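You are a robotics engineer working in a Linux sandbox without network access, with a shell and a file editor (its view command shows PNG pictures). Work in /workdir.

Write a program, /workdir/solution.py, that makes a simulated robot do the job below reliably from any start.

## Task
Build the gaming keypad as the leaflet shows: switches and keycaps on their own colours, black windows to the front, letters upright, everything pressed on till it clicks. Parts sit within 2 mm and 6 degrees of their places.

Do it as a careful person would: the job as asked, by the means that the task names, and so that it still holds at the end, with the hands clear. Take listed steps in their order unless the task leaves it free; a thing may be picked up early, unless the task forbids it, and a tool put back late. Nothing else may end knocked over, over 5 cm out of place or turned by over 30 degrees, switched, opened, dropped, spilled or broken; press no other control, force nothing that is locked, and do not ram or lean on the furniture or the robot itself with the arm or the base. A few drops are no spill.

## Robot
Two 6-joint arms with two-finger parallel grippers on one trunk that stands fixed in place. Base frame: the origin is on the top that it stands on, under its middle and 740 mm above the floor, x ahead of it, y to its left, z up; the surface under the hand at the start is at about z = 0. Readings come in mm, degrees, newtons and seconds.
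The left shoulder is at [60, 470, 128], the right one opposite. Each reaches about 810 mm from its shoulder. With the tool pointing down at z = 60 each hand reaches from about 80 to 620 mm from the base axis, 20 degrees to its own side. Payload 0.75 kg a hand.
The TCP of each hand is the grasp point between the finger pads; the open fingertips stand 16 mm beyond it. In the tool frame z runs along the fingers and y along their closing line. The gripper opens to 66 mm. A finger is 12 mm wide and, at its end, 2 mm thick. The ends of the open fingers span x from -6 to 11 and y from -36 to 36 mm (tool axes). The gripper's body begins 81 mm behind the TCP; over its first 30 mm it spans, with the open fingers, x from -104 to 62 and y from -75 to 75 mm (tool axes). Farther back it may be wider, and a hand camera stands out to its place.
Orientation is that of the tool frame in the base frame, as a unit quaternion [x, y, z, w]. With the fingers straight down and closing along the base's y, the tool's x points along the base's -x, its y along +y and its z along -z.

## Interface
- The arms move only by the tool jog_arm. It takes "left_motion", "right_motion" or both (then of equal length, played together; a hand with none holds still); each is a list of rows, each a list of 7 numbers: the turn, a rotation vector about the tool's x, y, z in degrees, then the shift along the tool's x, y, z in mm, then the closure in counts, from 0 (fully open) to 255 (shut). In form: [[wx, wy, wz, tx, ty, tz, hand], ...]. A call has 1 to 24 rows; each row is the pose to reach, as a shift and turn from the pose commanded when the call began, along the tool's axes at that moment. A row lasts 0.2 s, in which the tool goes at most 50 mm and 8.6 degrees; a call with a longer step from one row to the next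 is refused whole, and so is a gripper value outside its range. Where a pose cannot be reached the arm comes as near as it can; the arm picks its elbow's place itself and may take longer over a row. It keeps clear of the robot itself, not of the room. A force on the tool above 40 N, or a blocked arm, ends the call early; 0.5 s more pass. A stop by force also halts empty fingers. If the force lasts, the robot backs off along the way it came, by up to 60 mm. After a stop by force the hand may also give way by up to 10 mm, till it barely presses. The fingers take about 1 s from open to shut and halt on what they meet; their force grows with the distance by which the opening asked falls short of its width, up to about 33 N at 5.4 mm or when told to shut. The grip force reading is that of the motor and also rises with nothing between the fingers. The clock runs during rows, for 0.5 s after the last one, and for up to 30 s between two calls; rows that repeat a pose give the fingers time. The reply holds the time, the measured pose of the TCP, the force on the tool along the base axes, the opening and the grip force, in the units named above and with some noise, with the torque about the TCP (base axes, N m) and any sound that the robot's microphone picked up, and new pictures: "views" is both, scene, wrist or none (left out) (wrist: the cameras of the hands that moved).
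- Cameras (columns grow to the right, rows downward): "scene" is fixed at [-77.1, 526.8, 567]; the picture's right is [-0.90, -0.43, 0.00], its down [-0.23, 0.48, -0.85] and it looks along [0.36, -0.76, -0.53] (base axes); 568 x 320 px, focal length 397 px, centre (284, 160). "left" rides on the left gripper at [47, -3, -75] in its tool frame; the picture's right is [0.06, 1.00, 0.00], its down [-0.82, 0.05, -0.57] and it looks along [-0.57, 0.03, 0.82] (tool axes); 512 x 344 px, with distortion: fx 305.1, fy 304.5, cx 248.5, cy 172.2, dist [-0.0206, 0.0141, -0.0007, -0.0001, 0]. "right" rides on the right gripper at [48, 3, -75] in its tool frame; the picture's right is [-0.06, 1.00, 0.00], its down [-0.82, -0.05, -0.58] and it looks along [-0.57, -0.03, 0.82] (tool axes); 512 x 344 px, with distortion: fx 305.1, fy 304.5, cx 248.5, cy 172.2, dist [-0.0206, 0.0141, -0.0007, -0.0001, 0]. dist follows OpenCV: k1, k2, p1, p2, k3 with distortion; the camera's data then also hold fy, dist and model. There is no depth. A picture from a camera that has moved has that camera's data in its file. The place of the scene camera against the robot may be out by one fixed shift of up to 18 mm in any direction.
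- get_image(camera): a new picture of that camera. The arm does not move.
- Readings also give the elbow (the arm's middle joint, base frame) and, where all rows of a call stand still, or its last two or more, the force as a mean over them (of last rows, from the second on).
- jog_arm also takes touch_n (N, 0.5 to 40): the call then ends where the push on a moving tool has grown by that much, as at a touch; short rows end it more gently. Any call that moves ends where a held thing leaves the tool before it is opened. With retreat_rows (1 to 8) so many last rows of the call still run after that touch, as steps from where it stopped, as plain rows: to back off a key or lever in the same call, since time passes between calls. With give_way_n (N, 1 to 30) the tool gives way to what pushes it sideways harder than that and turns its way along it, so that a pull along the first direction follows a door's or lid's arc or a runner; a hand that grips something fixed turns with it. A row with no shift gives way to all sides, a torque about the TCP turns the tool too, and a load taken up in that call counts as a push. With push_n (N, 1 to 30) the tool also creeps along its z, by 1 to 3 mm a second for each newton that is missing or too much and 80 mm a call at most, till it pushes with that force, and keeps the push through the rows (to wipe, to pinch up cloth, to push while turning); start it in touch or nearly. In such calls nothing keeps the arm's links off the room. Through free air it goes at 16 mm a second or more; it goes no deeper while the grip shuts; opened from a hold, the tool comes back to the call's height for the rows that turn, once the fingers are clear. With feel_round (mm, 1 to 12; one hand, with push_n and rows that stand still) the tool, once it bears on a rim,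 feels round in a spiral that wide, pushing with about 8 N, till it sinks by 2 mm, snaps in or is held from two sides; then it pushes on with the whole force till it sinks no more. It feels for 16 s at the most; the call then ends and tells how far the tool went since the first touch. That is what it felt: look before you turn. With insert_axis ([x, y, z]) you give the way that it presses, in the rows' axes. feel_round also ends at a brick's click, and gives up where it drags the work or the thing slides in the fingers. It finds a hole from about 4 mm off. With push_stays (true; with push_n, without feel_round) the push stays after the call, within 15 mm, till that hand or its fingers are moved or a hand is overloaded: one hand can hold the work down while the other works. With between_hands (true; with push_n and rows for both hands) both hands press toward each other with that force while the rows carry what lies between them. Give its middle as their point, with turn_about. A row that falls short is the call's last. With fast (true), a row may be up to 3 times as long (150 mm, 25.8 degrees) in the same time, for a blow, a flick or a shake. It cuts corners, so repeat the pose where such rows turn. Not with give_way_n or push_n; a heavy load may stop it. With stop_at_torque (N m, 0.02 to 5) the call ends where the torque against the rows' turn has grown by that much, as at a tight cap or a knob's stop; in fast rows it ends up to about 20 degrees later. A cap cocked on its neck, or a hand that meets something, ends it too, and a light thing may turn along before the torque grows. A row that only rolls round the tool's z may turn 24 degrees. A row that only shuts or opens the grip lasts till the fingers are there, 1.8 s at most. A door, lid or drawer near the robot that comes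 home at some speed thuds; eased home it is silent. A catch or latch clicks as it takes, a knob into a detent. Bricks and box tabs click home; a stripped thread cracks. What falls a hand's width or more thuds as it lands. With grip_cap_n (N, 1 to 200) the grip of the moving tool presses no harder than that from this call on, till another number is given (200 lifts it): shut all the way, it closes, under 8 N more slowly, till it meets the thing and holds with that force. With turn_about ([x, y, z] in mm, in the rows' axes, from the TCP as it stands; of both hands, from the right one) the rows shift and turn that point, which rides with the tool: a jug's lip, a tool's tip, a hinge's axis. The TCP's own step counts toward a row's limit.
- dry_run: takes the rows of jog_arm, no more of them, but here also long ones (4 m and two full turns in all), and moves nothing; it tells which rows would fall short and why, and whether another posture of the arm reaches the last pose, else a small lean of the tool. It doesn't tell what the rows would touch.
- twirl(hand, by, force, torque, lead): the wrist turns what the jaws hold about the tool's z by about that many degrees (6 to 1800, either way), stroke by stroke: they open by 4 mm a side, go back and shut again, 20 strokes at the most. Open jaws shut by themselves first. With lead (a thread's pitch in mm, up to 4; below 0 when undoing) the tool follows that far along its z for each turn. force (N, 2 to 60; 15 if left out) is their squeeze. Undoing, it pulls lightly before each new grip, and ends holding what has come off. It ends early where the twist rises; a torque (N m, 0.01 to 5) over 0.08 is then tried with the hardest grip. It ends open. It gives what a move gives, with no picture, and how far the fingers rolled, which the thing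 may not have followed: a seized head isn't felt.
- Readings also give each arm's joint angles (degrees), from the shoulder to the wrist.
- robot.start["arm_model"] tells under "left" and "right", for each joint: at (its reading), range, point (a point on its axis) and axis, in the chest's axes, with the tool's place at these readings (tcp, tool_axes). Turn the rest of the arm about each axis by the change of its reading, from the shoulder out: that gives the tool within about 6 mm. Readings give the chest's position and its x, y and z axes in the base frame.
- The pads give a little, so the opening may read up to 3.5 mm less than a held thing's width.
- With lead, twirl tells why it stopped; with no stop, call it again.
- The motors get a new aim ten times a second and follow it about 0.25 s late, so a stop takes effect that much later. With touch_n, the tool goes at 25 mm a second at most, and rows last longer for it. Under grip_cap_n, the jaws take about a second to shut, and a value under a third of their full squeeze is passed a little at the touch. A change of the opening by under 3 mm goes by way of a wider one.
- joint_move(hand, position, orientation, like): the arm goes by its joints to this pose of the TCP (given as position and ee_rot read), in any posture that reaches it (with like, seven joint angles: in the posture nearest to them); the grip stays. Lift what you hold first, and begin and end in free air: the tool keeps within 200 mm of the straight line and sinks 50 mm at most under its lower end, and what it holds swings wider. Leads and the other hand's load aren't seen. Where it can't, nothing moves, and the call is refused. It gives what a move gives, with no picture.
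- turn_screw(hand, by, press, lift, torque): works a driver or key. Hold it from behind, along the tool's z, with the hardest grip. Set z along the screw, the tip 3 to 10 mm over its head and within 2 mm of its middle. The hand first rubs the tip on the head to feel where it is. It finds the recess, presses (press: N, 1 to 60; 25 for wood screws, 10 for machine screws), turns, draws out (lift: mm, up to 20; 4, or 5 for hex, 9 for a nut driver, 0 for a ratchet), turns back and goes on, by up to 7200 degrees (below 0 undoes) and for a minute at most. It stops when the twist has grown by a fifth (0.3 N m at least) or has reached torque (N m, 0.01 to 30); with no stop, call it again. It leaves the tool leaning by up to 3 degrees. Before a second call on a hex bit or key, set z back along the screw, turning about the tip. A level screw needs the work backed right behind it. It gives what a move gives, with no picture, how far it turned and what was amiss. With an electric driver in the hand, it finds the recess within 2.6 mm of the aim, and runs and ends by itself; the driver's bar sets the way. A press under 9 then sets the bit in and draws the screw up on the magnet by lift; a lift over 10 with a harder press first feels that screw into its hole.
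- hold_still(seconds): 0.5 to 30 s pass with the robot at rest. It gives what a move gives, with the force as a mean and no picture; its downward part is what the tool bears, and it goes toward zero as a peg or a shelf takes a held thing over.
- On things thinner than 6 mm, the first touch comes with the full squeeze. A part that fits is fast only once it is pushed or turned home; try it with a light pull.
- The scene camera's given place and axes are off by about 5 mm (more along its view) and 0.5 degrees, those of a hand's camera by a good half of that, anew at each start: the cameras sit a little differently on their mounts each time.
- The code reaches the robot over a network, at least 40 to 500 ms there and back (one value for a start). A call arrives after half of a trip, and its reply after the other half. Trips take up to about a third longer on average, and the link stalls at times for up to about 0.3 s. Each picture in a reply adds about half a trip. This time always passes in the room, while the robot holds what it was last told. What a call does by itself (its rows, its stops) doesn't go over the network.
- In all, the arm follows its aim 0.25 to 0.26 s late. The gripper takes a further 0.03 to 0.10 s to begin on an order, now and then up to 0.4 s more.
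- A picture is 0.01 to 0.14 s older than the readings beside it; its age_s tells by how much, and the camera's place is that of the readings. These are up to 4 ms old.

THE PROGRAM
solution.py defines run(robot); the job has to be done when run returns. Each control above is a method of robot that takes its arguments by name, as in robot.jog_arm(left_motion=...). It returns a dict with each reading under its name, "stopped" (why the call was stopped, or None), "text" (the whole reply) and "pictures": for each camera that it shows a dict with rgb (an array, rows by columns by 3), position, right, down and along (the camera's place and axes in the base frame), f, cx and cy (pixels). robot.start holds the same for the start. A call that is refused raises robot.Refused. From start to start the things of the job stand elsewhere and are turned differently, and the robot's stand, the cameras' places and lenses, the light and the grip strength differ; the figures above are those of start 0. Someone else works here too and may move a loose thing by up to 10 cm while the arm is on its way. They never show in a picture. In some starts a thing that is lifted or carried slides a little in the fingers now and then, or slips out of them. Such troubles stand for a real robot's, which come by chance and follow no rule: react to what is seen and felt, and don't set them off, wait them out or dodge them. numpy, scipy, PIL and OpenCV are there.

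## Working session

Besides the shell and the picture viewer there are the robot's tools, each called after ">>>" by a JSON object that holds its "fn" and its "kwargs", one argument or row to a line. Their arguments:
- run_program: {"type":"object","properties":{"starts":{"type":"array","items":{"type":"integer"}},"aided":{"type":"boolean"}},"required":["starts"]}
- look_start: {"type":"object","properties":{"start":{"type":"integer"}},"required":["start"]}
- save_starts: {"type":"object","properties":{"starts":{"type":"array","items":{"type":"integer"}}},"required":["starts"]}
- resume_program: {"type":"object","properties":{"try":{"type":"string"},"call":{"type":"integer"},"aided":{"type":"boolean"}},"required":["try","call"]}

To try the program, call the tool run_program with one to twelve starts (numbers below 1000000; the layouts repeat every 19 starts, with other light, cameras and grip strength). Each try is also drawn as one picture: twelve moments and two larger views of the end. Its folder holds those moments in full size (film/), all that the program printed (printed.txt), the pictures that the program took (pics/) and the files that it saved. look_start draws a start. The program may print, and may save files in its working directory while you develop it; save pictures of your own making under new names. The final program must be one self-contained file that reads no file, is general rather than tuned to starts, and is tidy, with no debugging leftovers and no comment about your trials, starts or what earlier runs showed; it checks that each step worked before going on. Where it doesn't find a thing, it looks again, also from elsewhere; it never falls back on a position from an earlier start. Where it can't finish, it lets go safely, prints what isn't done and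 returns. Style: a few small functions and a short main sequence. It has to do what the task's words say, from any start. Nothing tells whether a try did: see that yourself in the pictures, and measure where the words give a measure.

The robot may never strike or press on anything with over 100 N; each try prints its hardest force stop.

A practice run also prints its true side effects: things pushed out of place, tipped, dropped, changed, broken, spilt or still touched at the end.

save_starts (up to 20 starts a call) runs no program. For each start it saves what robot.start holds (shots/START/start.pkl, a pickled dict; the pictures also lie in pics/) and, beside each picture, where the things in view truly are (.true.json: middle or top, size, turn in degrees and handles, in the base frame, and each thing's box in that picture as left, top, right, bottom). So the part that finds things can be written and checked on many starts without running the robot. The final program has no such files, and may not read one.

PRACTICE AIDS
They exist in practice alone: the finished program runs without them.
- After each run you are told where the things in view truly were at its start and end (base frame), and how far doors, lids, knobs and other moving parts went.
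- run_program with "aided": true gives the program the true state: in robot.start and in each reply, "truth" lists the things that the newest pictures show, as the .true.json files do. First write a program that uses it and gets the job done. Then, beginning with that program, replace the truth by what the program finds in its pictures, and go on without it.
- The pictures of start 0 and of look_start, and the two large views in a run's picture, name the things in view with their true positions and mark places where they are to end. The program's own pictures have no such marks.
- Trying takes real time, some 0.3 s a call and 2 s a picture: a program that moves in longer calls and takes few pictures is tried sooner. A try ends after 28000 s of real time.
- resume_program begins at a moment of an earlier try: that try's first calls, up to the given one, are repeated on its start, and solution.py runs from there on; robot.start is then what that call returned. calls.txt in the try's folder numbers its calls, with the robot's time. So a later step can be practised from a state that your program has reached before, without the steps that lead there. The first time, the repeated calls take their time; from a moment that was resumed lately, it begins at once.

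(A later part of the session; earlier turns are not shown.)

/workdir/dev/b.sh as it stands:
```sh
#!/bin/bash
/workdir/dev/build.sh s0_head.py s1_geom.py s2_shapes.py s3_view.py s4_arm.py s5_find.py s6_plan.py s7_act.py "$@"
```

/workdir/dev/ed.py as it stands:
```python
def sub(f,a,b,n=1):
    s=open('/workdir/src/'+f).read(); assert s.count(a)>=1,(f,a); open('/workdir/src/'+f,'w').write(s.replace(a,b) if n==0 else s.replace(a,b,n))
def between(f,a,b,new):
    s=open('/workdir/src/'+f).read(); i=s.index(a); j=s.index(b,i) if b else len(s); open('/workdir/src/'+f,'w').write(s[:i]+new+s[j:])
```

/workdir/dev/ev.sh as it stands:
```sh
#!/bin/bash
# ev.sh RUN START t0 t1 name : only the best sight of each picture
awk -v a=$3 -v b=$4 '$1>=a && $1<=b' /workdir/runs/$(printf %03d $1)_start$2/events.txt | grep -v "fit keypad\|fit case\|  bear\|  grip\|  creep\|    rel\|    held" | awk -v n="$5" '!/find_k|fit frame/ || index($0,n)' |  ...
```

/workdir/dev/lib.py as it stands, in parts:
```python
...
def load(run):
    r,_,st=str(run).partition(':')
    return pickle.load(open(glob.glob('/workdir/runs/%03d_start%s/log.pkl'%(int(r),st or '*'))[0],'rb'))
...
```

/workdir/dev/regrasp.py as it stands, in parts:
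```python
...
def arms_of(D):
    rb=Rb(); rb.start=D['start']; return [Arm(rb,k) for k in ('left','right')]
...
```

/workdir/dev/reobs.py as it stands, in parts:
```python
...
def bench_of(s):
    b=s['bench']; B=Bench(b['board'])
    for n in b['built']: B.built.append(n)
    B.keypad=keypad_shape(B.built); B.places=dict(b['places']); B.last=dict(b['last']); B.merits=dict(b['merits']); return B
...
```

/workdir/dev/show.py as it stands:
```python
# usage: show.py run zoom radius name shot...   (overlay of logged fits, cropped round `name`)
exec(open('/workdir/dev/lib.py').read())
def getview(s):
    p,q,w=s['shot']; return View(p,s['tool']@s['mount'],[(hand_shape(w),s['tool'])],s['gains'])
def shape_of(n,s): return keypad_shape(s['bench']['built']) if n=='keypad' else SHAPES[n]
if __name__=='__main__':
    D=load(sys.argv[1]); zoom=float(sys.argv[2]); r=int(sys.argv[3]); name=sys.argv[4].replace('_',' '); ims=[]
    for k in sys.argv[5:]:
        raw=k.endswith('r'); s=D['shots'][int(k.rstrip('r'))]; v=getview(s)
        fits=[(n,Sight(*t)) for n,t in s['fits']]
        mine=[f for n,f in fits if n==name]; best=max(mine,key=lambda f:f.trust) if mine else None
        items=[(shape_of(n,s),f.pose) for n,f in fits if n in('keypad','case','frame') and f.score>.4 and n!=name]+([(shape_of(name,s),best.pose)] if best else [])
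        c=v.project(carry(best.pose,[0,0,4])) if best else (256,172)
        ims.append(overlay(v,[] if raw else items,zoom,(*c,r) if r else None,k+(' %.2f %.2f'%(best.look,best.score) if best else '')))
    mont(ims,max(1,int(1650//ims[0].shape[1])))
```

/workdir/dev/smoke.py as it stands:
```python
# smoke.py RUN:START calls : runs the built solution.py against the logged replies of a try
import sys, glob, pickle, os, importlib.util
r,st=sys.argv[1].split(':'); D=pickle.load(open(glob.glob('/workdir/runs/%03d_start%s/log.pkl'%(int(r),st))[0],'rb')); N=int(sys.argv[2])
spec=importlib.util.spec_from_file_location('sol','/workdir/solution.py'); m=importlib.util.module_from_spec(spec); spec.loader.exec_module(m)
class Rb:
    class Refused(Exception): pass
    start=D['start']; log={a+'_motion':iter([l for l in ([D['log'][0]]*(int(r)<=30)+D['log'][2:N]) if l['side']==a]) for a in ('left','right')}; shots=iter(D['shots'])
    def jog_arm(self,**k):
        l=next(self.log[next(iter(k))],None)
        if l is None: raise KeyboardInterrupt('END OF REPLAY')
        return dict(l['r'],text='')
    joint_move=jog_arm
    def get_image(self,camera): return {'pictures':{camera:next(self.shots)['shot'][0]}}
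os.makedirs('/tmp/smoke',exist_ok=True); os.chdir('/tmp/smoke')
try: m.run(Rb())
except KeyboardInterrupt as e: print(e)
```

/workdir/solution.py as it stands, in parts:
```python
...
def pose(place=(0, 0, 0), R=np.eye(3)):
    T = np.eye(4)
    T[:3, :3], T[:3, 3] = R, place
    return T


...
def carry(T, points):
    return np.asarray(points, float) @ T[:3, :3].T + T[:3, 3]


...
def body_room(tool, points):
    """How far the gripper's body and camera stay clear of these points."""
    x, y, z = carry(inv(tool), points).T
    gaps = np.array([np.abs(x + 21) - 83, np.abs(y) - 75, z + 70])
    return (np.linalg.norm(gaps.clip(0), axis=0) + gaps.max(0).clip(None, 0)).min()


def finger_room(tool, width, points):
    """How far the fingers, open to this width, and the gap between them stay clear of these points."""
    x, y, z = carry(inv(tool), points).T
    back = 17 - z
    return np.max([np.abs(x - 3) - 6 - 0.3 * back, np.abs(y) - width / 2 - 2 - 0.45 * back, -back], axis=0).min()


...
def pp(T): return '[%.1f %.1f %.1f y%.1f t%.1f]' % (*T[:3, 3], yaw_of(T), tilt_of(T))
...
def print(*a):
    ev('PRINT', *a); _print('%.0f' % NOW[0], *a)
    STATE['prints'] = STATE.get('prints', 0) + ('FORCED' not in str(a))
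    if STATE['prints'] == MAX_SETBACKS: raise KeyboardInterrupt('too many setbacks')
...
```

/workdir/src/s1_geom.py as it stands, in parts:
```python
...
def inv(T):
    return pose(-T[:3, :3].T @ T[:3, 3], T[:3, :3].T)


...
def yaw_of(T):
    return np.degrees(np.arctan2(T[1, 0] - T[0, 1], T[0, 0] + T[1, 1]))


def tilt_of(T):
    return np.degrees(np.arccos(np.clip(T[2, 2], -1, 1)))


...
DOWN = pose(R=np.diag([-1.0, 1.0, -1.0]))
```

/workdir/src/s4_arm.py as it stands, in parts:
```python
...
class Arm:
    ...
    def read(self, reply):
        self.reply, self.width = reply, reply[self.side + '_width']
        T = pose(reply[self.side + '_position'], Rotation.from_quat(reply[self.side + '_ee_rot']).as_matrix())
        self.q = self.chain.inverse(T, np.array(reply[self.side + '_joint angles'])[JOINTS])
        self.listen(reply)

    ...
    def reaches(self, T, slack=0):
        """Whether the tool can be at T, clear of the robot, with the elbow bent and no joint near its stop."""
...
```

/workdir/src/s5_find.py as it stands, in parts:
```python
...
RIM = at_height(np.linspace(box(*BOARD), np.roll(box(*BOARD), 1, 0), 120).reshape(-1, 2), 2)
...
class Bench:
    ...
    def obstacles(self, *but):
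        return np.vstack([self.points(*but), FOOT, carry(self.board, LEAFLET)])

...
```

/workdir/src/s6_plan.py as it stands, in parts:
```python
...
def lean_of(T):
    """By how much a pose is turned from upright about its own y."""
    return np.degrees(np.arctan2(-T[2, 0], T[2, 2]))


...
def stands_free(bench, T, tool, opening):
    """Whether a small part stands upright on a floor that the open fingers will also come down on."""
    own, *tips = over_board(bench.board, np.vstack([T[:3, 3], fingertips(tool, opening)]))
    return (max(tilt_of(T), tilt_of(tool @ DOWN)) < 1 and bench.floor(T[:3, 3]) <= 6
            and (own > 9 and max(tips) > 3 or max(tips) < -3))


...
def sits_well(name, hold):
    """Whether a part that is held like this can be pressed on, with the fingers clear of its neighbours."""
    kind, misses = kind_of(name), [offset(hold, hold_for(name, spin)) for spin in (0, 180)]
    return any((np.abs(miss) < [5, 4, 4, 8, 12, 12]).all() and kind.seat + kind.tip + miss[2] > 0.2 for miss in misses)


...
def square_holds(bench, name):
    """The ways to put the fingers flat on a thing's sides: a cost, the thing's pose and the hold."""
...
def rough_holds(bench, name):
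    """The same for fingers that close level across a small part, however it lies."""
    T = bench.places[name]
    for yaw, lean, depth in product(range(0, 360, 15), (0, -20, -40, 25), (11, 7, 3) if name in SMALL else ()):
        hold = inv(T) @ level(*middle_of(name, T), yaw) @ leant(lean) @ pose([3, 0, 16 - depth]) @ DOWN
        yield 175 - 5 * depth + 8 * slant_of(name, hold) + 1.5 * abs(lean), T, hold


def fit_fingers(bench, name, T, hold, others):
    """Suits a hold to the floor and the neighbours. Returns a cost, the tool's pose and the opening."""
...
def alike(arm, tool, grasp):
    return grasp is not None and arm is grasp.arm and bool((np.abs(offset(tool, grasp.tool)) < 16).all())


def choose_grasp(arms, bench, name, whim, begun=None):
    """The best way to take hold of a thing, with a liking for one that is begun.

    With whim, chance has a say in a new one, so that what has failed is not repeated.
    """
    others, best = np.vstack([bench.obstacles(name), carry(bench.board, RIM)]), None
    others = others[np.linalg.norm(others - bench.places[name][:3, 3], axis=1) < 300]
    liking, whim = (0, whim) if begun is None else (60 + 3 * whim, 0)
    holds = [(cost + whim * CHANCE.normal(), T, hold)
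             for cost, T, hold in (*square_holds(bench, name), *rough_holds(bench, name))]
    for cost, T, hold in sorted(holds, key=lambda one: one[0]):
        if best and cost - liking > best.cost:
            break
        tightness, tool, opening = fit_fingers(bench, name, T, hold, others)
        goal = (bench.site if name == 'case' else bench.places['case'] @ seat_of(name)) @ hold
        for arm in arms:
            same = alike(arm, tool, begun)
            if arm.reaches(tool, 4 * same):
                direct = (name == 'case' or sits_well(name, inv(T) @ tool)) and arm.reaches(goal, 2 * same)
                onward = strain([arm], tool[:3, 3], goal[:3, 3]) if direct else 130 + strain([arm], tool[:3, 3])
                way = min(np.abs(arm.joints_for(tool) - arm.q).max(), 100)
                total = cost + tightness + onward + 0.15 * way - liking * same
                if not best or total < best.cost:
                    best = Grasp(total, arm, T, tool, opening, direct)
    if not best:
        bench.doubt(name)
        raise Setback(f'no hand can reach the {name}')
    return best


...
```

View /workdir/runs/039_start211/film.png

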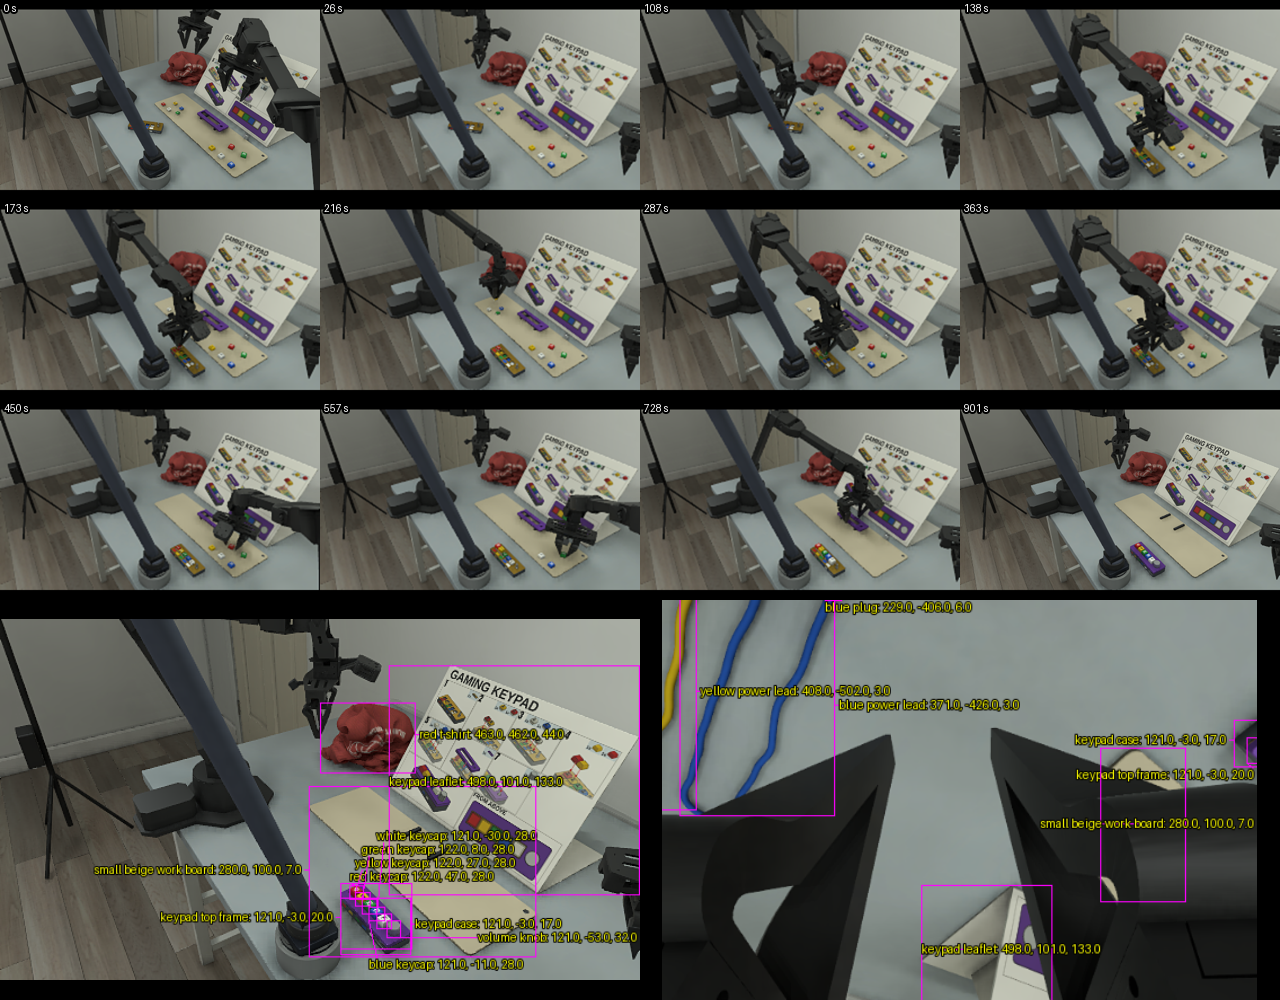

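```bash
cd /workdir; cat > dev/leaf.py <<'E'
import sys, glob, pickle, importlib.util, numpy as np
spec=importlib.util.spec_from_file_location('sol','/workdir/solution.py'); m=importlib.util.module_from_spec(spec); spec.loader.exec_module(m)
from scipy.spatial.transform import Rotation
for f in sorted(glob.glob(sys.argv[1]+'/log.pkl')):
    D=pickle.load(open(f,'rb')); b=next((s['bench']['board'] for s in D['shots'] if s['bench']),None)
    if b is None: continue
    P=m.carry(b,m.LEAFLET); out=[]
    for l in D['log']:
        r,s=l['r'],l['side']; T=m.pose(r[s+'_position'],Rotation.from_quat(r[s+'_ee_rot']).as_matrix())
        out.append((round(m.body_room(T,P)),round(m.finger_room(T,r[s+'_width'],P)),r['t'],s,m.pp(T@m.DOWN),r[s+'_wrist_force']))
    print(f.split('/')[1]); 
    for o in sorted(out)[:int(sys.argv[2])]: print('  ',*o)
    if int(sys.argv[2])>1:
        for o in sorted(out,key=lambda o:o[1])[:3]: print('  f',*o)
E
python3 dev/leaf.py runs/039_start211 6; grep -n "=====\|grasp" runs/039_start211/events.txt | tail -12
```

```text
039_start211
   -7 0 824.3 right [374.6 -32.3 25.5 y177.8 t11.5] [1.8, 5.3, 1.9]
   -7 1 825.2 right [374.8 -31.7 27.7 y177.9 t11.5] [-3.8, -4.3, -0.4]
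   -7 2 826.4 right [375.1 -31.8 27.7 y177.9 t11.5] [-0.5, 0.7, 1.7]
   -6 5 821.3 right [370.7 -31.3 27.5 y176.1 t12.2] [1.6, 3.7, 1.2]
   -5 5 818.6 right [370.8 -30.5 29.4 y176.2 t11.7] [2.2, 4.6, 2.8]
   -4 7 816.1 right [368.4 -28.7 30.6 y176.4 t11.9] [2.5, 5.8, 2.4]
  f -7 0 824.3 right [374.6 -32.3 25.5 y177.8 t11.5] [1.8, 5.3, 1.9]
  f -7 1 825.2 right [374.8 -31.7 27.7 y177.9 t11.5] [-3.8, -4.3, -0.4]
  f -7 2 826.4 right [375.1 -31.8 27.7 y177.9 t11.5] [-0.5, 0.7, 1.7]
452: 579.1 grasp blue cap right [224.5 -93.3 23.9 y91.0 t0.0] cost -59 open 36
491: 634.9 ===== white cap
492: 634.9 grasp white cap right [223.9 -49.6 25.0 y91.6 t0.0] cost 2 open 36
501: 638.1 grasp white cap right [224.2 -47.3 23.3 y91.5 t0.0] cost -59 open 36
540: 708.1 ===== frame
541: 708.1 grasp frame left [322.0 98.2 33.1 y-89.6 t0.5] cost 9 open 66
545: 715.3 grasp frame left [321.6 97.0 29.6 y-90.2 t0.7] cost -57 open 66
596: 785.5 ===== knob
597: 785.5 grasp knob right [362.6 -31.4 27.0 y-173.1 t2.8] cost 236 open 38
602: 804.9 grasp knob right [367.4 -30.0 27.6 y176.6 t14.2] cost 121 open 38
616: 840.1 grasp knob right [326.8 -66.3 29.1 y90.0 t0.0] cost 1 open 38
621: 842.1 grasp knob right [327.6 -61.9 26.2 y90.0 t0.0] cost -58 open 38
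```

```bash
cd /workdir; for r in 027 039 026 025; do python3 dev/leaf.py "runs/${r}_*" 1 2>/dev/null | paste - - | awk '$2<12' | cut -c1-110; done; sed -n 140,345p src/s5_find.py
```

```text
027_start196	   10 3 528.9 left [268.0 57.5 29.6 y0.5 t33.7] [-2.1, 2.1, 0.6]
027_start197	   8 25 591.7 right [326.9 -88.7 24.0 y77.0 t2.5] [0.1, 0.2, 0.9]
027_start205	   -3 -73 368.2 left [204.9 6.7 47.5 y-175.6 t45.9] [-3.2, 4.7, 0.1]
039_start211	   -7 0 824.3 right [374.6 -32.3 25.5 y177.8 t11.5] [1.8, 5.3, 1.9]
026_start189	   3 -64 1597.1 left [265.2 107.4 23.0 y173.9 t40.0] [-1.9, 3.5, -0.5]
    return max(sights, key=lambda sight: sight.trust)


def find_key(view, name, guesses):
    """The best sight of a switch or cap near any of these poses."""
    reach = 2 * int(6 * view.scale(guesses[0][:3, 3]))
    sight = view.best(SHAPES[name], guesses, reach, LOOSE, view.known, tries=3 + len(guesses) // 24)
    return best_spin(view, name, sight.pose) if sight.score > 0.3 else sight


def find_knob(view, bench, pixel, floor, tipped):
    """The best sight of the knob at a pixel: upright, leaning off a step or on its side. Its outline counts most."""
    shape, scale = SHAPES['knob'], view.scale(view.on_level(pixel, floor))
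    guesses = [(T, 1) for T in lying_at(view, 'knob', pixel, floor, 0, [0])]
    if tipped:
        guesses += [(T, 1) for T in lying_at(view, 'knob', pixel, floor, 90, range(0, 180, 15))]
        guesses += [(T, 6) for T in lying_at(view, 'knob', pixel, floor, 25, range(0, 360, 30))
                    if np.diff(bench.floor(carry(T, [[0, 0, 55], [0, 0, -40]]))) > 0]
    sights = [view.best(shape, [T], 2 * int(8 * scale), (5, 5, 2, tilt, tilt, 8), view.known) for T, tilt in guesses]
    sights = [sight._replace(look=view.resemblance(shape, sight.pose)[0])
              for sight in sorted(sights, key=lambda sight: -sight.score - sight.rim)[:4]]
    last = bench.last.get('knob', pose())
    sight = max(sights, key=lambda sight: sight.score + sight.rim + 0.5 * sight.look
                + 0.1 * (sight.pose[:3, 2] @ last[:3, 2]) ** 8 - 0.04 * ramp(tilt_of(sight.pose), 5, 15))
    look = (0.05 + 0.35 * sight.look + 0.7 * sight.rim + 0.18 * ramp(scale, 1.3, 2.3)) * (sight.look > 0)
    return sight._replace(pose=hole_down(view, sight.pose, last), look=look)


def hole_down(view, T, last):
    """The knob's pose with its z away from the hole. Where neither end shows, it is taken to lie as it last did."""
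    toward = carry(inv(T), view.eye[:3, 3]) - SHAPES['knob'].middle
    if abs(toward[2]) < 0.25 * np.linalg.norm(toward):
        return T if T[:3, 2] @ last[:3, 2] >= 0 else T @ UPENDED
    T = T @ UPENDED if toward[2] > 0 else T
    return T if view.fit(HOLE, T, (0.5,) * 6, reaches=(3, 2)).score > 0.45 else T @ UPENDED


def slabs(view, tone, z):
    """The poses that the case or the frame may have, from patches of its colour at height z."""
    mask = grown(grown((likeness(view.rgb, tone) > 0.5) & view.open, 4), -4)
    count, labels = cv2.connectedComponents(mask.astype(np.uint8))
    poses = []
    for label in np.flatnonzero(np.bincount(labels.ravel()) > 300)[1:]:
        points = view.on_level(pixels_of(labels == label), z)
        middle, size, angle = cv2.minAreaRect(points[:, :2].astype(np.float32))
        for quarter in range(4):
            missing = CASE - (size[::-1] if quarter % 2 else size)
            if in_area(np.array(middle)) and missing.min() > -25 and missing[0] < 95 and missing[1] < 28:
                shifts = [[0] if gap < 12 else [-gap / 2, gap / 2] for gap in missing]
                poses += [level(*middle, z, angle + 90 * quarter) @ pose([x, y, 0]) for x, y in product(*shifts)]
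    return poses


class Bench:
    """What is known of the things on the table."""

    def __init__(self, board):
        self.board, self.site = board, None
        self.built, self.keypad = [], SHAPES['case']
        self.places, self.merits, self.last = {}, {}, {}
        self.glimpses, self.mirages, self.pictures = [], [], 0

    def shape(self, name):
        return self.keypad if name == 'case' else SHAPES[name]

    def add(self, name):
        self.built.append(name)
        self.keypad = keypad_shape(self.built)

    def put(self, name, T, merit=1):
        self.places[name], self.merits[name], self.last[name] = T, merit, T

    def forget(self, name):
        return self.places.pop(name, None)

    def doubt(self, name):
        """Forgets where a thing is, and for a while will be slower to believe that it is there."""
        self.mirages.append((name, self.places.pop(name, self.last[name]), self.pictures))

    def by_leaflet(self, T):
        return carry(inv(self.board), T[:3, 3])[1] > LEAFLET[0, 1]

    def suspicion(self, name, T):
        """How much better a sight has to be: where one has proved wrong, by the leaflet, or pale by the grey trunk."""
        by_trunk = name.startswith(('white', 'knob')) and (T[0, 3] < 0 or apart(T, pose()) < 70)
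        proved_wrong = sum(0.9 ** (self.pictures - when) for other, place, when in self.mirages
                           if name == other and apart(T, place) < 12)
        return 0.2 * by_trunk + 0.25 * (name in SMALL and self.by_leaflet(T)) + 0.25 * proved_wrong

    def credit(self, name, sight, view, wary):
        """What speaks for a sight of a small part: a like one from elsewhere, or crisp edges where it is expected."""
        T = sight.pose
        borne_out = any(name == other and apart(T, place) < 12 and T[:3, 2] @ place[:3, 2] > 0.94
                        and np.linalg.norm(offset(view.eye, eye)[:3]) > 40 for other, place, eye in self.glimpses)
        expected = not wary and name != 'knob' and self.was_at(name, T[:3, 3])
        return 0.17 * borne_out + 0.25 * expected * ramp(sight.score, 0.55, 0.75)

    def was_at(self, name, point):
        return name in SMALL and name in self.last and apart(self.last[name], pose(point)) < 16

    def points(self, *but):
        """Points on all the things but these. A case that is lost from sight may still be where it was."""
        places = {name: self.last[name] for name in self.last if name not in but and name in ('case', *self.places)}
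        return np.vstack([np.zeros((1, 3)), *(carry(T, self.shape(name).points) for name, T in places.items())])

    def obstacles(self, *but):
        return np.vstack([self.points(*but), FOOT, carry(self.board, LEAFLET)])

    def travel_height(self):
        return self.points()[:, 2].max() + 20

    def on_slab(self, name, points, margin=0):
        return name in self.places and inside(self.places[name], CASE, points) > -margin

    def floor(self, points, but=None):
        """The height of what lies under these points: the table, the board, the frame or the case."""
        heights = 6.0 * (over_board(self.board, points) > 0)
        for name, top in (('case', 7.5 * ('frame' in self.built)), ('frame', 7.5)):
            if name != but and name in self.places:
                heights = np.where(self.on_slab(name, points), self.places[name][2, 3] + top, heights)
        return heights

    def note(self, name, T, merit):
        """Takes T as a thing's place, unless a better sight stands against it."""
        rivals = [other for other, place in self.places.items()
                  if other == name or name in SMALL and other in SMALL and apart(T, place) < 10]
        if all(self.merits[other] < merit for other in rivals):
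            for other in rivals:
                self.forget(other)
            self.put(name, T, merit)

    def see_slab(self, view, name, wanted, wary):
        """Looks for the case or the frame. A frame that is wanted may also lean on something."""
        shape, top = self.shape(name), 7.5 * (name == 'frame' or 'frame' in self.built)
        heights = [20 + top] if name == 'case' else [21, 10, 33, 44]
        guesses = [raised(T, -top) for z in heights for T in slabs(view, 'purple' if top else 'gold', z)]
        known = [self.last[name]] if name in self.last else []
        sight = view.best(shape, guesses + known, 20, (10, 10, 3, 3, 3, 6))
        if name == wanted == 'frame' and sight.score < 0.6:
            guesses = [T @ lean for T in guesses for lean in LEANING]
            sight = max(sight, view.best(shape, guesses, 20, (10, 10, 8, 8, 5, 6), tries=8), key=lambda one: one.weight)
        enough = 0.42 + 0.2 * self.by_leaflet(sight.pose) + wary * self.suspicion(name, sight.pose)
        if sight.count > 100 and sight.score > enough:
            self.note(name, sight.pose, sight.weight / 10)
        elif not (name in self.places and sight.score > 0.25 and apart(sight.pose, self.places[name]) < 8):
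            return []
        return [(shape, sight.pose)]

    def sights(self, view, name, pixel, point, keen):
        """How a small part may lie at a pixel. If keen, it may be tipped over, or askew against an edge."""
        floor = float(self.floor(point))
        if name == 'knob':
            return [find_knob(view, self, pixel, floor, keen)]
        crowded = any([-14 < over_board(self.board, point) < 6, *(self.on_slab(slab, point, 22) for slab in SLABS)])
        groups = [[T for tilt, roll in group for T in lying_at(view, name, pixel, floor, tilt, range(0, 360, 15), roll)]
                  for group in UPRIGHT + keen * (TIPPED + crowded * ASKEW)]
        if keen and self.was_at(name, point):
            groups.append([self.last[name]])
        return [find_key(view, name, guesses) for guesses in groups]

    def see_small(self, view, pixel, wanted, wary):
        """Finds out what shows at a pixel. Only the wanted part is looked for on the keypad."""
        aloft = any(self.on_slab(name, view.on_level(pixel, 25), 3) for name in SLABS)
        point = view.on_level(pixel, 25 if aloft else 10)
        names = [name for name in names_at(view, pixel, int(7 * view.scale(point))) if name not in self.built]
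        if not wary and wanted not in names and self.was_at(wanted, point):
            names.append(wanted)
        if not names or aloft and wanted not in names:
            return []
        found = [(sight.trust + (name == wanted and self.credit(name, sight, view, wary)), name, sight)
                 for name in names for sight in self.sights(view, name, pixel, point, name == wanted)]
        trust, name, sight = max(found, key=lambda one: one[0])
        if name == wanted and sight.trust > 0.62:
            self.glimpses.append((name, sight.pose, view.eye))
        if trust < (0.85 + self.suspicion(name, sight.pose) if wary or name != wanted else 0.73):
            return []
        self.note(name, sight.pose, trust + 0.15 * ramp(view.scale(point), 1.1, 2.3))
        return [(SHAPES[name], sight.pose)]

    def observe(self, view, wanted=None, wary=True):
        """Notes where the things in a picture are: all of them, or the wanted one and its neighbours."""
        self.pictures += 1
        self.merits = {name: 0.98 * merit for name, merit in self.merits.items()}
        hand, frame = view.cover, [] if 'frame' in self.built else self.see_slab(view, 'frame', wanted, wary)
        view.cover = frame + hand
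        view.known, view.cover = self.see_slab(view, 'case', wanted, wary) + frame, hand
        pixels, seen = list(spots(view)), []
        if wanted in SMALL and wanted in self.last:
            middle = carry(self.last[wanted], [SHAPES[wanted].middle])
            pixels = list(view.project(middle))[:int(view.shown(middle))] + pixels
        for pixel in pixels:
            near = wanted in self.places and carry(self.places[wanted], self.shape(wanted).corners)
            if near is False or np.linalg.norm(near - view.on_level(pixel, 10), axis=1).min() < 65:
                seen += self.see_small(view, pixel, wanted, wary)
        if seen and wanted in SMALL and wanted not in self.places:
            self.see_beside(view, seen, wanted, wary)

    def see_beside(self, view, seen, wanted, wary):
        """Looks for the wanted part right beside those that were seen, which stood out as one with it."""
        view.known += seen
        del view.ground
        for pixel in spots(view):
            if 11 < min(apart(pose(view.on_level(pixel, 10)), T) for _, T in seen) < 32:
                self.see_small(view, pixel, wanted, wary)
```

```bash
cd /workdir; cat dev/hover.py | head -40; sed -n 596,618p runs/039_start211/events.txt | cut -c1-170
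```

```text
# replay failed hover checks: hover.py RUN:START ...
exec(open('/workdir/dev/reobs.py').read().rsplit('if __name__',1)[0])
import re
for run in sys.argv[1:]:
    D=load(run); r,st=run.split(':'); ev=open('/workdir/runs/%03d_start%s/events.txt'%(int(r),st)).read().split('\n')
    for i,l in enumerate(ev):
        m=re.search(r'the ([a-z ]+) is not where it was seen',l)
        if m:
            k=int(next(re.search(r'#(\d+)',x).group(1) for x in ev[i::-1] if '#' in x)); s=D['shots'][k]; name=m.group(1)
            v,B,ss,t=reobs(s,name,True)
            print(st,k,name,'%.0fs'%t,'last',pp(s['bench']['last'][name]),'->',(pp(B.places[name]),round(B.merits[name],2)) if name in B.places else ['%s %.2f %.2f'%(pp(x.pose),x.look,x.score) for x in [*ss[:1],max(ss,key=lambda x:x.score)]] if ss else '',flush=True)
 785.5 ===== knob
 785.5 grasp knob right [362.6 -31.4 27.0 y-173.1 t2.8] cost 236 open 38
 804.9 #88 call 393 right [363.1 -29.5 56.7 y-173.3 t3.3] w 66.0
 804.9     fit keypad [126.0 -2.2 16.2 y-82.3 t5.5] 0.76/387 
 804.9     find_knob knob [362.3 -29.8 6.0 y89.8 t23.7] trust 1.05 score 0.65
 804.9     find_knob knob [365.6 -31.2 7.7 y92.0 t14.2] trust 1.19 score 0.72
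 804.9 grasp knob right [367.4 -30.0 27.6 y176.6 t14.2] cost 121 open 38
 813.7   grip 37.6 37.8
 821.3   creep [-1.2 -2.3 -2.9] calls 3
 821.3 #89 call 398 right [367.0 -27.5 30.5 y176.7 t14.2] w 37.8
 821.3     fit knob [369.9 -31.2 7.5 y-1.7 t13.4] 0.46/216 [ 4.4 -0.1 -0.3 -0.4 -0.9  1.8]
 824.3   creep [-0.8 -1.2 -0.8] calls 1
 825.2   bear 0 [-3.8, -4.3, -0.4] 
 826.4   grip 0.0 18.7
 826.4 #90 call 402 right [371.3 -28.1 30.5 y178.6 t13.2] w 18.7
 826.4     fit knob [370.8 -29.8 7.2 y-1.3 t13.4] 0.46/156 [ 0.9 -0.2 -0.2  0.1  0.   0.4]
 828.6     took [-1.7  0.1  3.1  0.4 -0.1 -0.1]
 828.6 shelf knob [324.9 -70.0 6.1 y-89.6 t0.4]
 837.2   bear 0 [0.7, 1.6, 1.1] [ 13.9 208.4 -18.8]
 838.2   grip 29.7 29.6
 840.1 grasp knob right [326.8 -66.3 29.1 y90.0 t0.0] cost 1 open 38
 842.1 #91 call 410 right [328.4 -67.4 62.4 y89.9 t0.1] w 65.8
 842.1     fit keypad [390.6 53.4 17.4 y-98.6 t1.5] 0.06/937 
```

```bash
cd /workdir; cat dev/reobs.py; cat dev/regrasp.py | head -30
```

```text
# re-run observe on logged shots: reobs.py RUN:START name shots...
exec(open('/workdir/dev/show.py').read().split("if __name__")[0])
def pp(T): return '[%.1f %.1f %.1f z(%.2f %.2f %.2f) r%.2f]' % (*T[:3, 3], *T[:3,2], min(abs(T[2,0]),abs(T[2,1])))
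def bench_of(s):
    b=s['bench']; B=Bench(b['board'])
    for n in b['built']: B.built.append(n)
    B.keypad=keypad_shape(B.built); B.places=dict(b['places']); B.last=dict(b['last']); B.merits=dict(b['merits']); return B
FOUND=[]
def spy(fn):
    f=globals()[fn]
    def g(view,*a):
        s=f(view,*a); FOUND.append((a[0] if fn=='find_key' else 'knob',s)); return s
    globals()[fn]=g
spy('find_key'); spy('find_knob')
def reobs(s,name,hover=False):
    v=getview(s); B=bench_of(s); B.forget(name); FOUND.clear(); t=time.process_time()
    if hover: B.glimpses.append((name,B.last[name],pose()))
    B.observe(v,name,not hover)
    return v,B,sorted([x for n,x in FOUND if n==name],key=lambda x:-x.trust),time.process_time()-t
if __name__=='__main__':
    D=load(sys.argv[1]); name=sys.argv[2].replace('_',' ')
    for k in map(int,sys.argv[3:]):
        v,B,ss,t=reobs(D['shots'][k],name)
        print(k,'%.1fs'%t,name in B.places,len(ss),*['%s %.2f/%.2f'%(pp(x.pose),x.look,x.score) for x in ss[:2]])
# regrasp.py RUN:START name shots : list candidate grasps after observing that shot
exec(open('/workdir/dev/reobs.py').read().split("\nif __name__")[0])
class Rb: pass
def arms_of(D):
    rb=Rb(); rb.start=D['start']; return [Arm(rb,k) for k in ('left','right')]
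if __name__=='__main__':
    D=load(sys.argv[1]); name=sys.argv[2].replace('_',' '); arms=arms_of(D)
    for k in map(int,sys.argv[3:]):
        s=D['shots'][k]; B=bench_of(D['shots'][k+1]); B.site=B.places['case']; B.places[name]=B.last[name]
        others=B.obstacles(name); print(k,pp(B.places[name]))
        for cost,T,hold in square_holds(B,name):
            t,tool,op=fit_fingers(B,name,T,hold,others)
            if cost<120: print('  %.0f %.0f'%(cost,t),tool[:3,3],'yaw %.0f tilt %.0f'%(yaw_of(tool@DOWN),tilt_of(tool@DOWN)),[(a.reaches(tool),a.joints_for(tool)[[2,4,5]].round(),round(body_room(tool,a.body))) for a in arms[1:]], 'body %.0f'%body_room(tool,others))
```

```bash
cd /workdir; cat > dev/t24.py <<'E'
exec(open('/workdir/dev/regrasp.py').read().split("\nif __name__=='__main__':\n    D=load(sys.argv[1]); name=sys.argv[2].replace('_',' '); arms")[0])
D=load('39:211'); arms=arms_of(D); name='knob'
B=bench_of(D['shots'][89]); B.site=B.places['case']
g=choose_grasp(arms,B,name,0); print(g.cost,g.tool[:3,3],yaw_of(g.tool@DOWN),lean_of(g.tool@DOWN),g.direct,body_room(g.tool,B.obstacles(name)))
others=np.vstack([B.obstacles(name), carry(B.board, RIM)]); out=[]
for cost,T,hold in (*square_holds(B,name),*rough_holds(B,name)):
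    t,tool,op=fit_fingers(B,name,T,hold,others)
    if arms[1].reaches(tool): out.append((round(cost+t),round(cost),round(t),np.round(tool[:3,3]),round(yaw_of(tool@DOWN)),round(tilt_of(tool@DOWN)),round(body_room(tool,others)),round(finger_room(tool,op,others))))
for o in sorted(out,key=lambda o:o[0])[:8]: print(*o)
E
python3 dev/t24.py
```

```text
193.67793453010106 [367.41 -30.02  27.62] 176.58036147735854 -13.698352162461706 True -6.383579672845656
61 61 0 [362. -32.  27.] -168 11 25 6
61 61 0 [362. -32.  27.] -168 11 25 6
68 68 0 [362. -30.  26.] 177 12 30 5
68 68 0 [362. -30.  26.] 177 12 30 5
75 75 0 [362. -28.  26.] 163 14 16 5
75 75 0 [362. -28.  26.] 163 14 16 5
105 68 37 [363. -34.  26.] -154 12 9 5
105 68 37 [363. -34.  26.] -154 12 9 5
```

```bash
cd /workdir; python3 - <<'E'
exec(open('dev/ed.py').read())
sub('s6_plan.py','''        for arm in arms:
            same = alike(arm, tool, begun)
            if arm.reaches(tool, 4 * same):
                direct = (name == 'case' or sits_well(name, inv(T) @ tool)) and arm.reaches(goal, 2 * same)
''','''        fit = name == 'case' or (sits_well(name, inv(T) @ tool)
                                 and (name == 'frame' or stands_free(bench, T, tool, opening)))
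        for arm in arms:
            same = alike(arm, tool, begun)
            if arm.reaches(tool, 4 * same):
                direct = fit and arm.reaches(goal, 2 * same)
''')
E
dev/b.sh dbg.py; python3 dev/t24.py | head -1; for s in 1921 229 230 1919; do grep -h "PRINT" runs/039_start$s/events.txt | cut -c1-90; done; dev/ev.sh 39 1921 60 480 "red switch" | cut -c1-150 | head -70
```

```text
built
213.66486760842798 [362.13 -31.9   26.5 ] -168.4196385226415 10.837555271325458 False 25.488744065629188
  97.2 PRINT red switch: stopped in row 12 (left hand): the held thing left the tool; the 
 166.1 PRINT red switch: stopped in row 8 (left hand): the held thing left the tool; the c
 427.2 PRINT red switch: the fingers closed to 2.6 mm and do not hold the red switch
 470.5 PRINT red switch: stopped in row 10 (right hand): the held thing left the tool; the
1127.0 PRINT knob: the knob is not where it was seen
1270.1 PRINT the keypad is built
 127.4 PRINT red switch: stopped in row 6 (left hand): the held thing left the tool; the c
 424.8 PRINT white switch: stopped in row 15 (left hand): the held thing left the tool; th
 594.9 PRINT yellow cap: the yellow cap is not where it was seen
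 637.1 PRINT yellow cap: the yellow cap is not where it was seen
 974.6 PRINT the keypad is built
 742.3 PRINT knob: the knob is not where it was seen
 906.3 PRINT the keypad is built
 501.8 PRINT green cap: the fingers closed to 0.1 mm and do not hold the green cap
 754.4 PRINT the keypad is built
 78 #8 left [71 237 78 y-43 t0] w 65.9
 78 grasp case left [69 235 24 y-44 t0] cost 63 open 65
 86 #9 left [71 236 23 y-44 t1] w 65.9
 91 #10 left [69 236 23 y-45 t0] w 47.9
 93 took [-29 -0 -0 0 -0 0]
 93 shelf case [120 10 16 y-89 t0]
 97 ! left stopped in row 12 (left hand): the held thing left the tool; the commanded pose is now the measured one None
 97 PRINT red switch: stopped in row 12 (left hand): the held thing left the tool; the commanded pose is now the measured 
 103 #11 left [171 86 153 y180 t1] w 65.8
 103 grasp case left [89 183 23 y-47 t1] cost 40 open 65
 109 #12 left [83 183 82 y-47 t0] w 65.8
 109 grasp case left [89 182 24 y-48 t0] cost -57 open 65
 117 #13 left [88 180 26 y-48 t1] w 65.8
 124 #14 left [87 182 24 y-48 t0] w 47.9
 125 took [-1 -0. -0 0. -0 -0]
 125 shelf case [120 10 16 y-89 t0]
 137 grasp red switch left [223 301 28 y-91 t0] cost 8 open 33
 143 #15 left [222 301 62 y-91 t0] w 66.2
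 143 red switch [220 302 9 y-89 t1] 1.12 0.82
 143 grasp red switch left [220 299 27 y-89 t0] cost -59 open 33
 156 felt True floor 6 calls 6 tips 5 [-1.8, 2.7, 14]
 156 #16 left [219 298 21 y-89 t1] w 33.3
 156 fit red switch [219 302 9 y-89 t0] 0.63/248 [-0 -0 0. 0. -0. 0]
 159 best_spin red switch [219 302 10 y-89 t1] 1.01 0.69
 162 #17 left [216 296 29 y-89 t1] w 14.1
 162 fit red switch [215 301 9 y-89 t0] 0.65/201 [ 0 -0 -0. 0. 0. 0]
 163 took [ 1 0 0 -0 -1 -0]
 166 ! left stopped in row 8 (left hand): the held thing left the tool; the commanded pose is now the measured one None
 166 PRINT red switch: stopped in row 8 (left hand): the held thing left the tool; the commanded pose is now the measured o
 171 #18 left [158 231 152 y-0 t1] w 65.7
 183 #19 left [273 231 146 y-179 t1] w 65.7
 196 #20 left [217 172 148 y89 t0] w 65.7
 209 #21 left [259 195 148 y-179 t0] w 65.7
 221 #22 left [201 264 152 y90 t0] w 65.7
 229 #23 left [330 253 148 y-90 t0] w 65.7
 229 red switch [285 -22 11 y22 t6] 0.82 0.63
 242 #24 left [271 324 150 y-0 t0] w 65.7
 253 #25 left [130 195 149 y-179 t0] w 65.7
 264 #26 left [196 5 147 y89 t0] w 65.7
 274 #27 left [270 63 150 y0 t0] w 65.7
 286 #28 left [130 65 150 y-180 t0] w 65.7
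 297 #29 right [199 -126 151 y90 t0] w 66.1
 297 red switch [169 -27 7 y174 t97] 1.07 0.77
 297 grasp red switch right [161 -26 22 y172 t5] cost 186 open 33
 308 #30 right [156 -23 54 y172 t5] w 66.1
 308 red switch [167 -25 8 y-3 t96] 0.91 0.71
 308 grasp red switch right [159 -25 23 y175 t5] cost 83 open 33
 321 #31 right [158 -25 24 y175 t5] w 33.0
 321 fit red switch [167 -26 10 y-3 t96] 0.66/174 [ 0 -0. 1. 0. 0. 0. ]
 321 best_spin red switch [167 -26 10 y-3 t96] 0.80 0.65
 323 #32 right [158 -25 23 y175 t5] w 14.5
 323 fit red switch [167 -25 10 y-2 t96] 0.61/121 [-0. 0 -0. -0. 0. 0]
 325 took [ 17 -0 -11 0. 90 -0]
 325 shelf red switch [220 47 13 y-89 t48]
 345 #33 left [158 50 149 y0 t0] w 65.7
 345 red switch [223 55 13 y-174 t92] 1.12 0.82
 345 grasp red switch left [224 69 25 y91 t30] cost 160 open 33
 354 #34 left [224 84 54 y91 t30] w 65.7
 354 red switch [217 55 15 y-88 t95] 1.03 0.77
 354 grasp red switch left [219 69 26 y88 t30] cost 62 open 33
 362 #35 left [220 68 26 y88 t30] w 32.7
 362 fit red switch [218 54 16 y-88 t95] 0.72/126 [ 0 -0 0 0 -0 0]
 362 best_spin red switch [218 54 16 y1 t95] 0.99 0.78
 364 #36 left [220 68 27 y88 t30] w 14.1
 364 fit red switch [219 55 15 y1 t95] 0.86/93 [ 0 0 -0 0. 0. 0]
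 366 took [ -2 -12 -6 51 -50. 79]
 366 shelf red switch [221 60 12 y90 t23]
 392 #37 left [162 59 148 y-0 t0] w 65.7
 392 red switch [230 58 7 y-90 t0] 1.19 0.81
 392 grasp red switch right [230 61 25 y89 t0] cost -2 open 33
```

```bash
cd /workdir; dev/ev.sh 39 1919 470 530 "green cap" | cut -c1-130 | head -24; echo; dev/ev.sh 39 229 580 680 "yellow cap" | cut -c1-130 | head -30; echo;  dev/ev.sh 39 230 720 790 "knob" | cut -c1-130 | head -20
```

```text
 472 ! right None snap
 476 #55 right [220 1 74 y90 t0] w 28.2
 476 confirm yellow cap 0.66/174 green cap 0.13/186
 476 ===== green cap
 476 grasp green cap right [268 -209 24 y90 t0] cost 7 open 36
 480 #56 right [269 -209 59 y90 t0] w 66.1
 480 green cap [268 -212 5 y-89 t1] 1.27 0.86
 480 grasp green cap right [268 -209 23 y90 t0] cost -59 open 36
 491 felt True floor 6 calls 6 tips 5 [-0.4, -1.4, 9]
 491 #57 right [268 -208 21 y90 t0] w 35.9
 491 fit green cap [268 -212 5 y-89 t0] 0.77/189 [-0 0 0. 0. 0. -0. ]
 498 best_spin green cap [268 -212 5 y-89 t0] 1.21 0.78
 501 PRINT green cap: the fingers closed to 0 mm and do not hold the green cap
 508 #58 right [208 -213 147 y-0 t0] w 65.8
 508 green cap [262 -240 7 y-85 t0] 1.29 0.88
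 508 grasp green cap right [262 -243 24 y-85 t0] cost 11 open 36
 514 #59 right [263 -243 56 y-85 t0] w 65.8
 514 green cap [261 -240 5 y-86 t1] 1.26 0.88
 514 grasp green cap right [261 -243 22 y-86 t0] cost -59 open 36
 524 felt True floor 6 calls 5 tips 5 [-0.5, -1.6, 7]
 524 #60 right [261 -243 21 y-86 t0] w 36.0
 524 fit green cap [260 -240 5 y-85 t0] 0.72/179 [-0 0. -0. 0. 0. 0]
 527 best_spin green cap [261 -240 5 y-85 t1] 1.21 0.83
 529 #61 right [259 -243 23 y-85 t0] w 17.1

 580 #62 left [118 33 51 y-90 t0] w 17.4
 580 fit red cap [118 37 33 y-90 t0] 0.70/125 [-0. 0. 0. 0. 0. 0.]
 586 ! left None snap
 591 #63 left [117 35 75 y-90 t1] w 28.3
 591 confirm red cap 0.87/164 yellow cap 0.12/181
 591 ===== yellow cap
 591 grasp yellow cap left [215 -15 25 y-90 t0] cost 7 open 36
 594 #64 left [215 -15 56 y-90 t0] w 65.9
 594 PRINT yellow cap: the yellow cap is not where it was seen
 608 #65 right [155 -10 151 y0 t0] w 65.8
 621 #66 right [270 -10 151 y-179 t0] w 65.8
 621 yellow cap [149 37 28 y-45 t59] 1.02 0.72
 621 grasp yellow cap right [142 36 39 y-150 t0] cost 329 open 42
 637 #67 right [143 37 72 y-149 t0] w 65.8
 637 PRINT yellow cap: the yellow cap is not where it was seen
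 655 #68 left [92 38 149 y0 t0] w 65.9
 655 yellow cap [221 83 6 y-87 t1] 1.18 0.75
 655 grasp yellow cap left [221 80 23 y-87 t0] cost -3 open 36
 670 #69 left [219 79 55 y-87 t0] w 65.9
 670 yellow cap [220 83 6 y-87 t1] 1.19 0.78
 670 grasp yellow cap left [221 80 24 y-87 t0] cost -104 open 36
 680 felt True floor 6 calls 4 tips 7 [-0.5, -0.2, 7]
 680 #70 left [219 80 23 y-87 t0] w 36.0
 680 fit yellow cap [220 83 7 y-87 t0] 0.69/163 [-0 -0 0. -0. 0. -0]

 723 #82 left [118 1 56 y-89 t0] w 46.9
 727 #83 left [116 2 58 y-89 t1] w 46.9
 732 ! left None snap
 736 #84 left [117 3 65 y-89 t1] w 58.0
 736 confirm frame 0.63/246 knob 0.04/198
 736 ===== knob
 736 grasp knob left [79 202 17 y-90 t0] cost 14 open 38
 742 #85 left [81 201 50 y-89 t0] w 66.1
 742 PRINT knob: the knob is not where it was seen
 751 #86 left [17 207 147 y-0 t0] w 66.1
 760 #87 left [138 203 152 y-179 t0] w 66.1
 766 #88 left [79 266 148 y-90 t0] w 66.1
 773 #89 left [129 193 151 y-179 t0] w 66.1
 778 #90 left [198 255 151 y-90 t0] w 66.1
 778 find_knob knob [365 -32 12 y-4 t89] 0.97 0.64
 778 grasp knob right [363 -20 24 y84 t15] cost 250 open 27
```

```bash
cd /workdir; mkdir -p bak/g && cp src/*.py bak/g/; python3 dev/smoke.py 39:232 60 | tail -3
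```

```text
KeyboardInterrupt: END OF REPLAY

t 188 cpu 55 shots 18 calls 60
```

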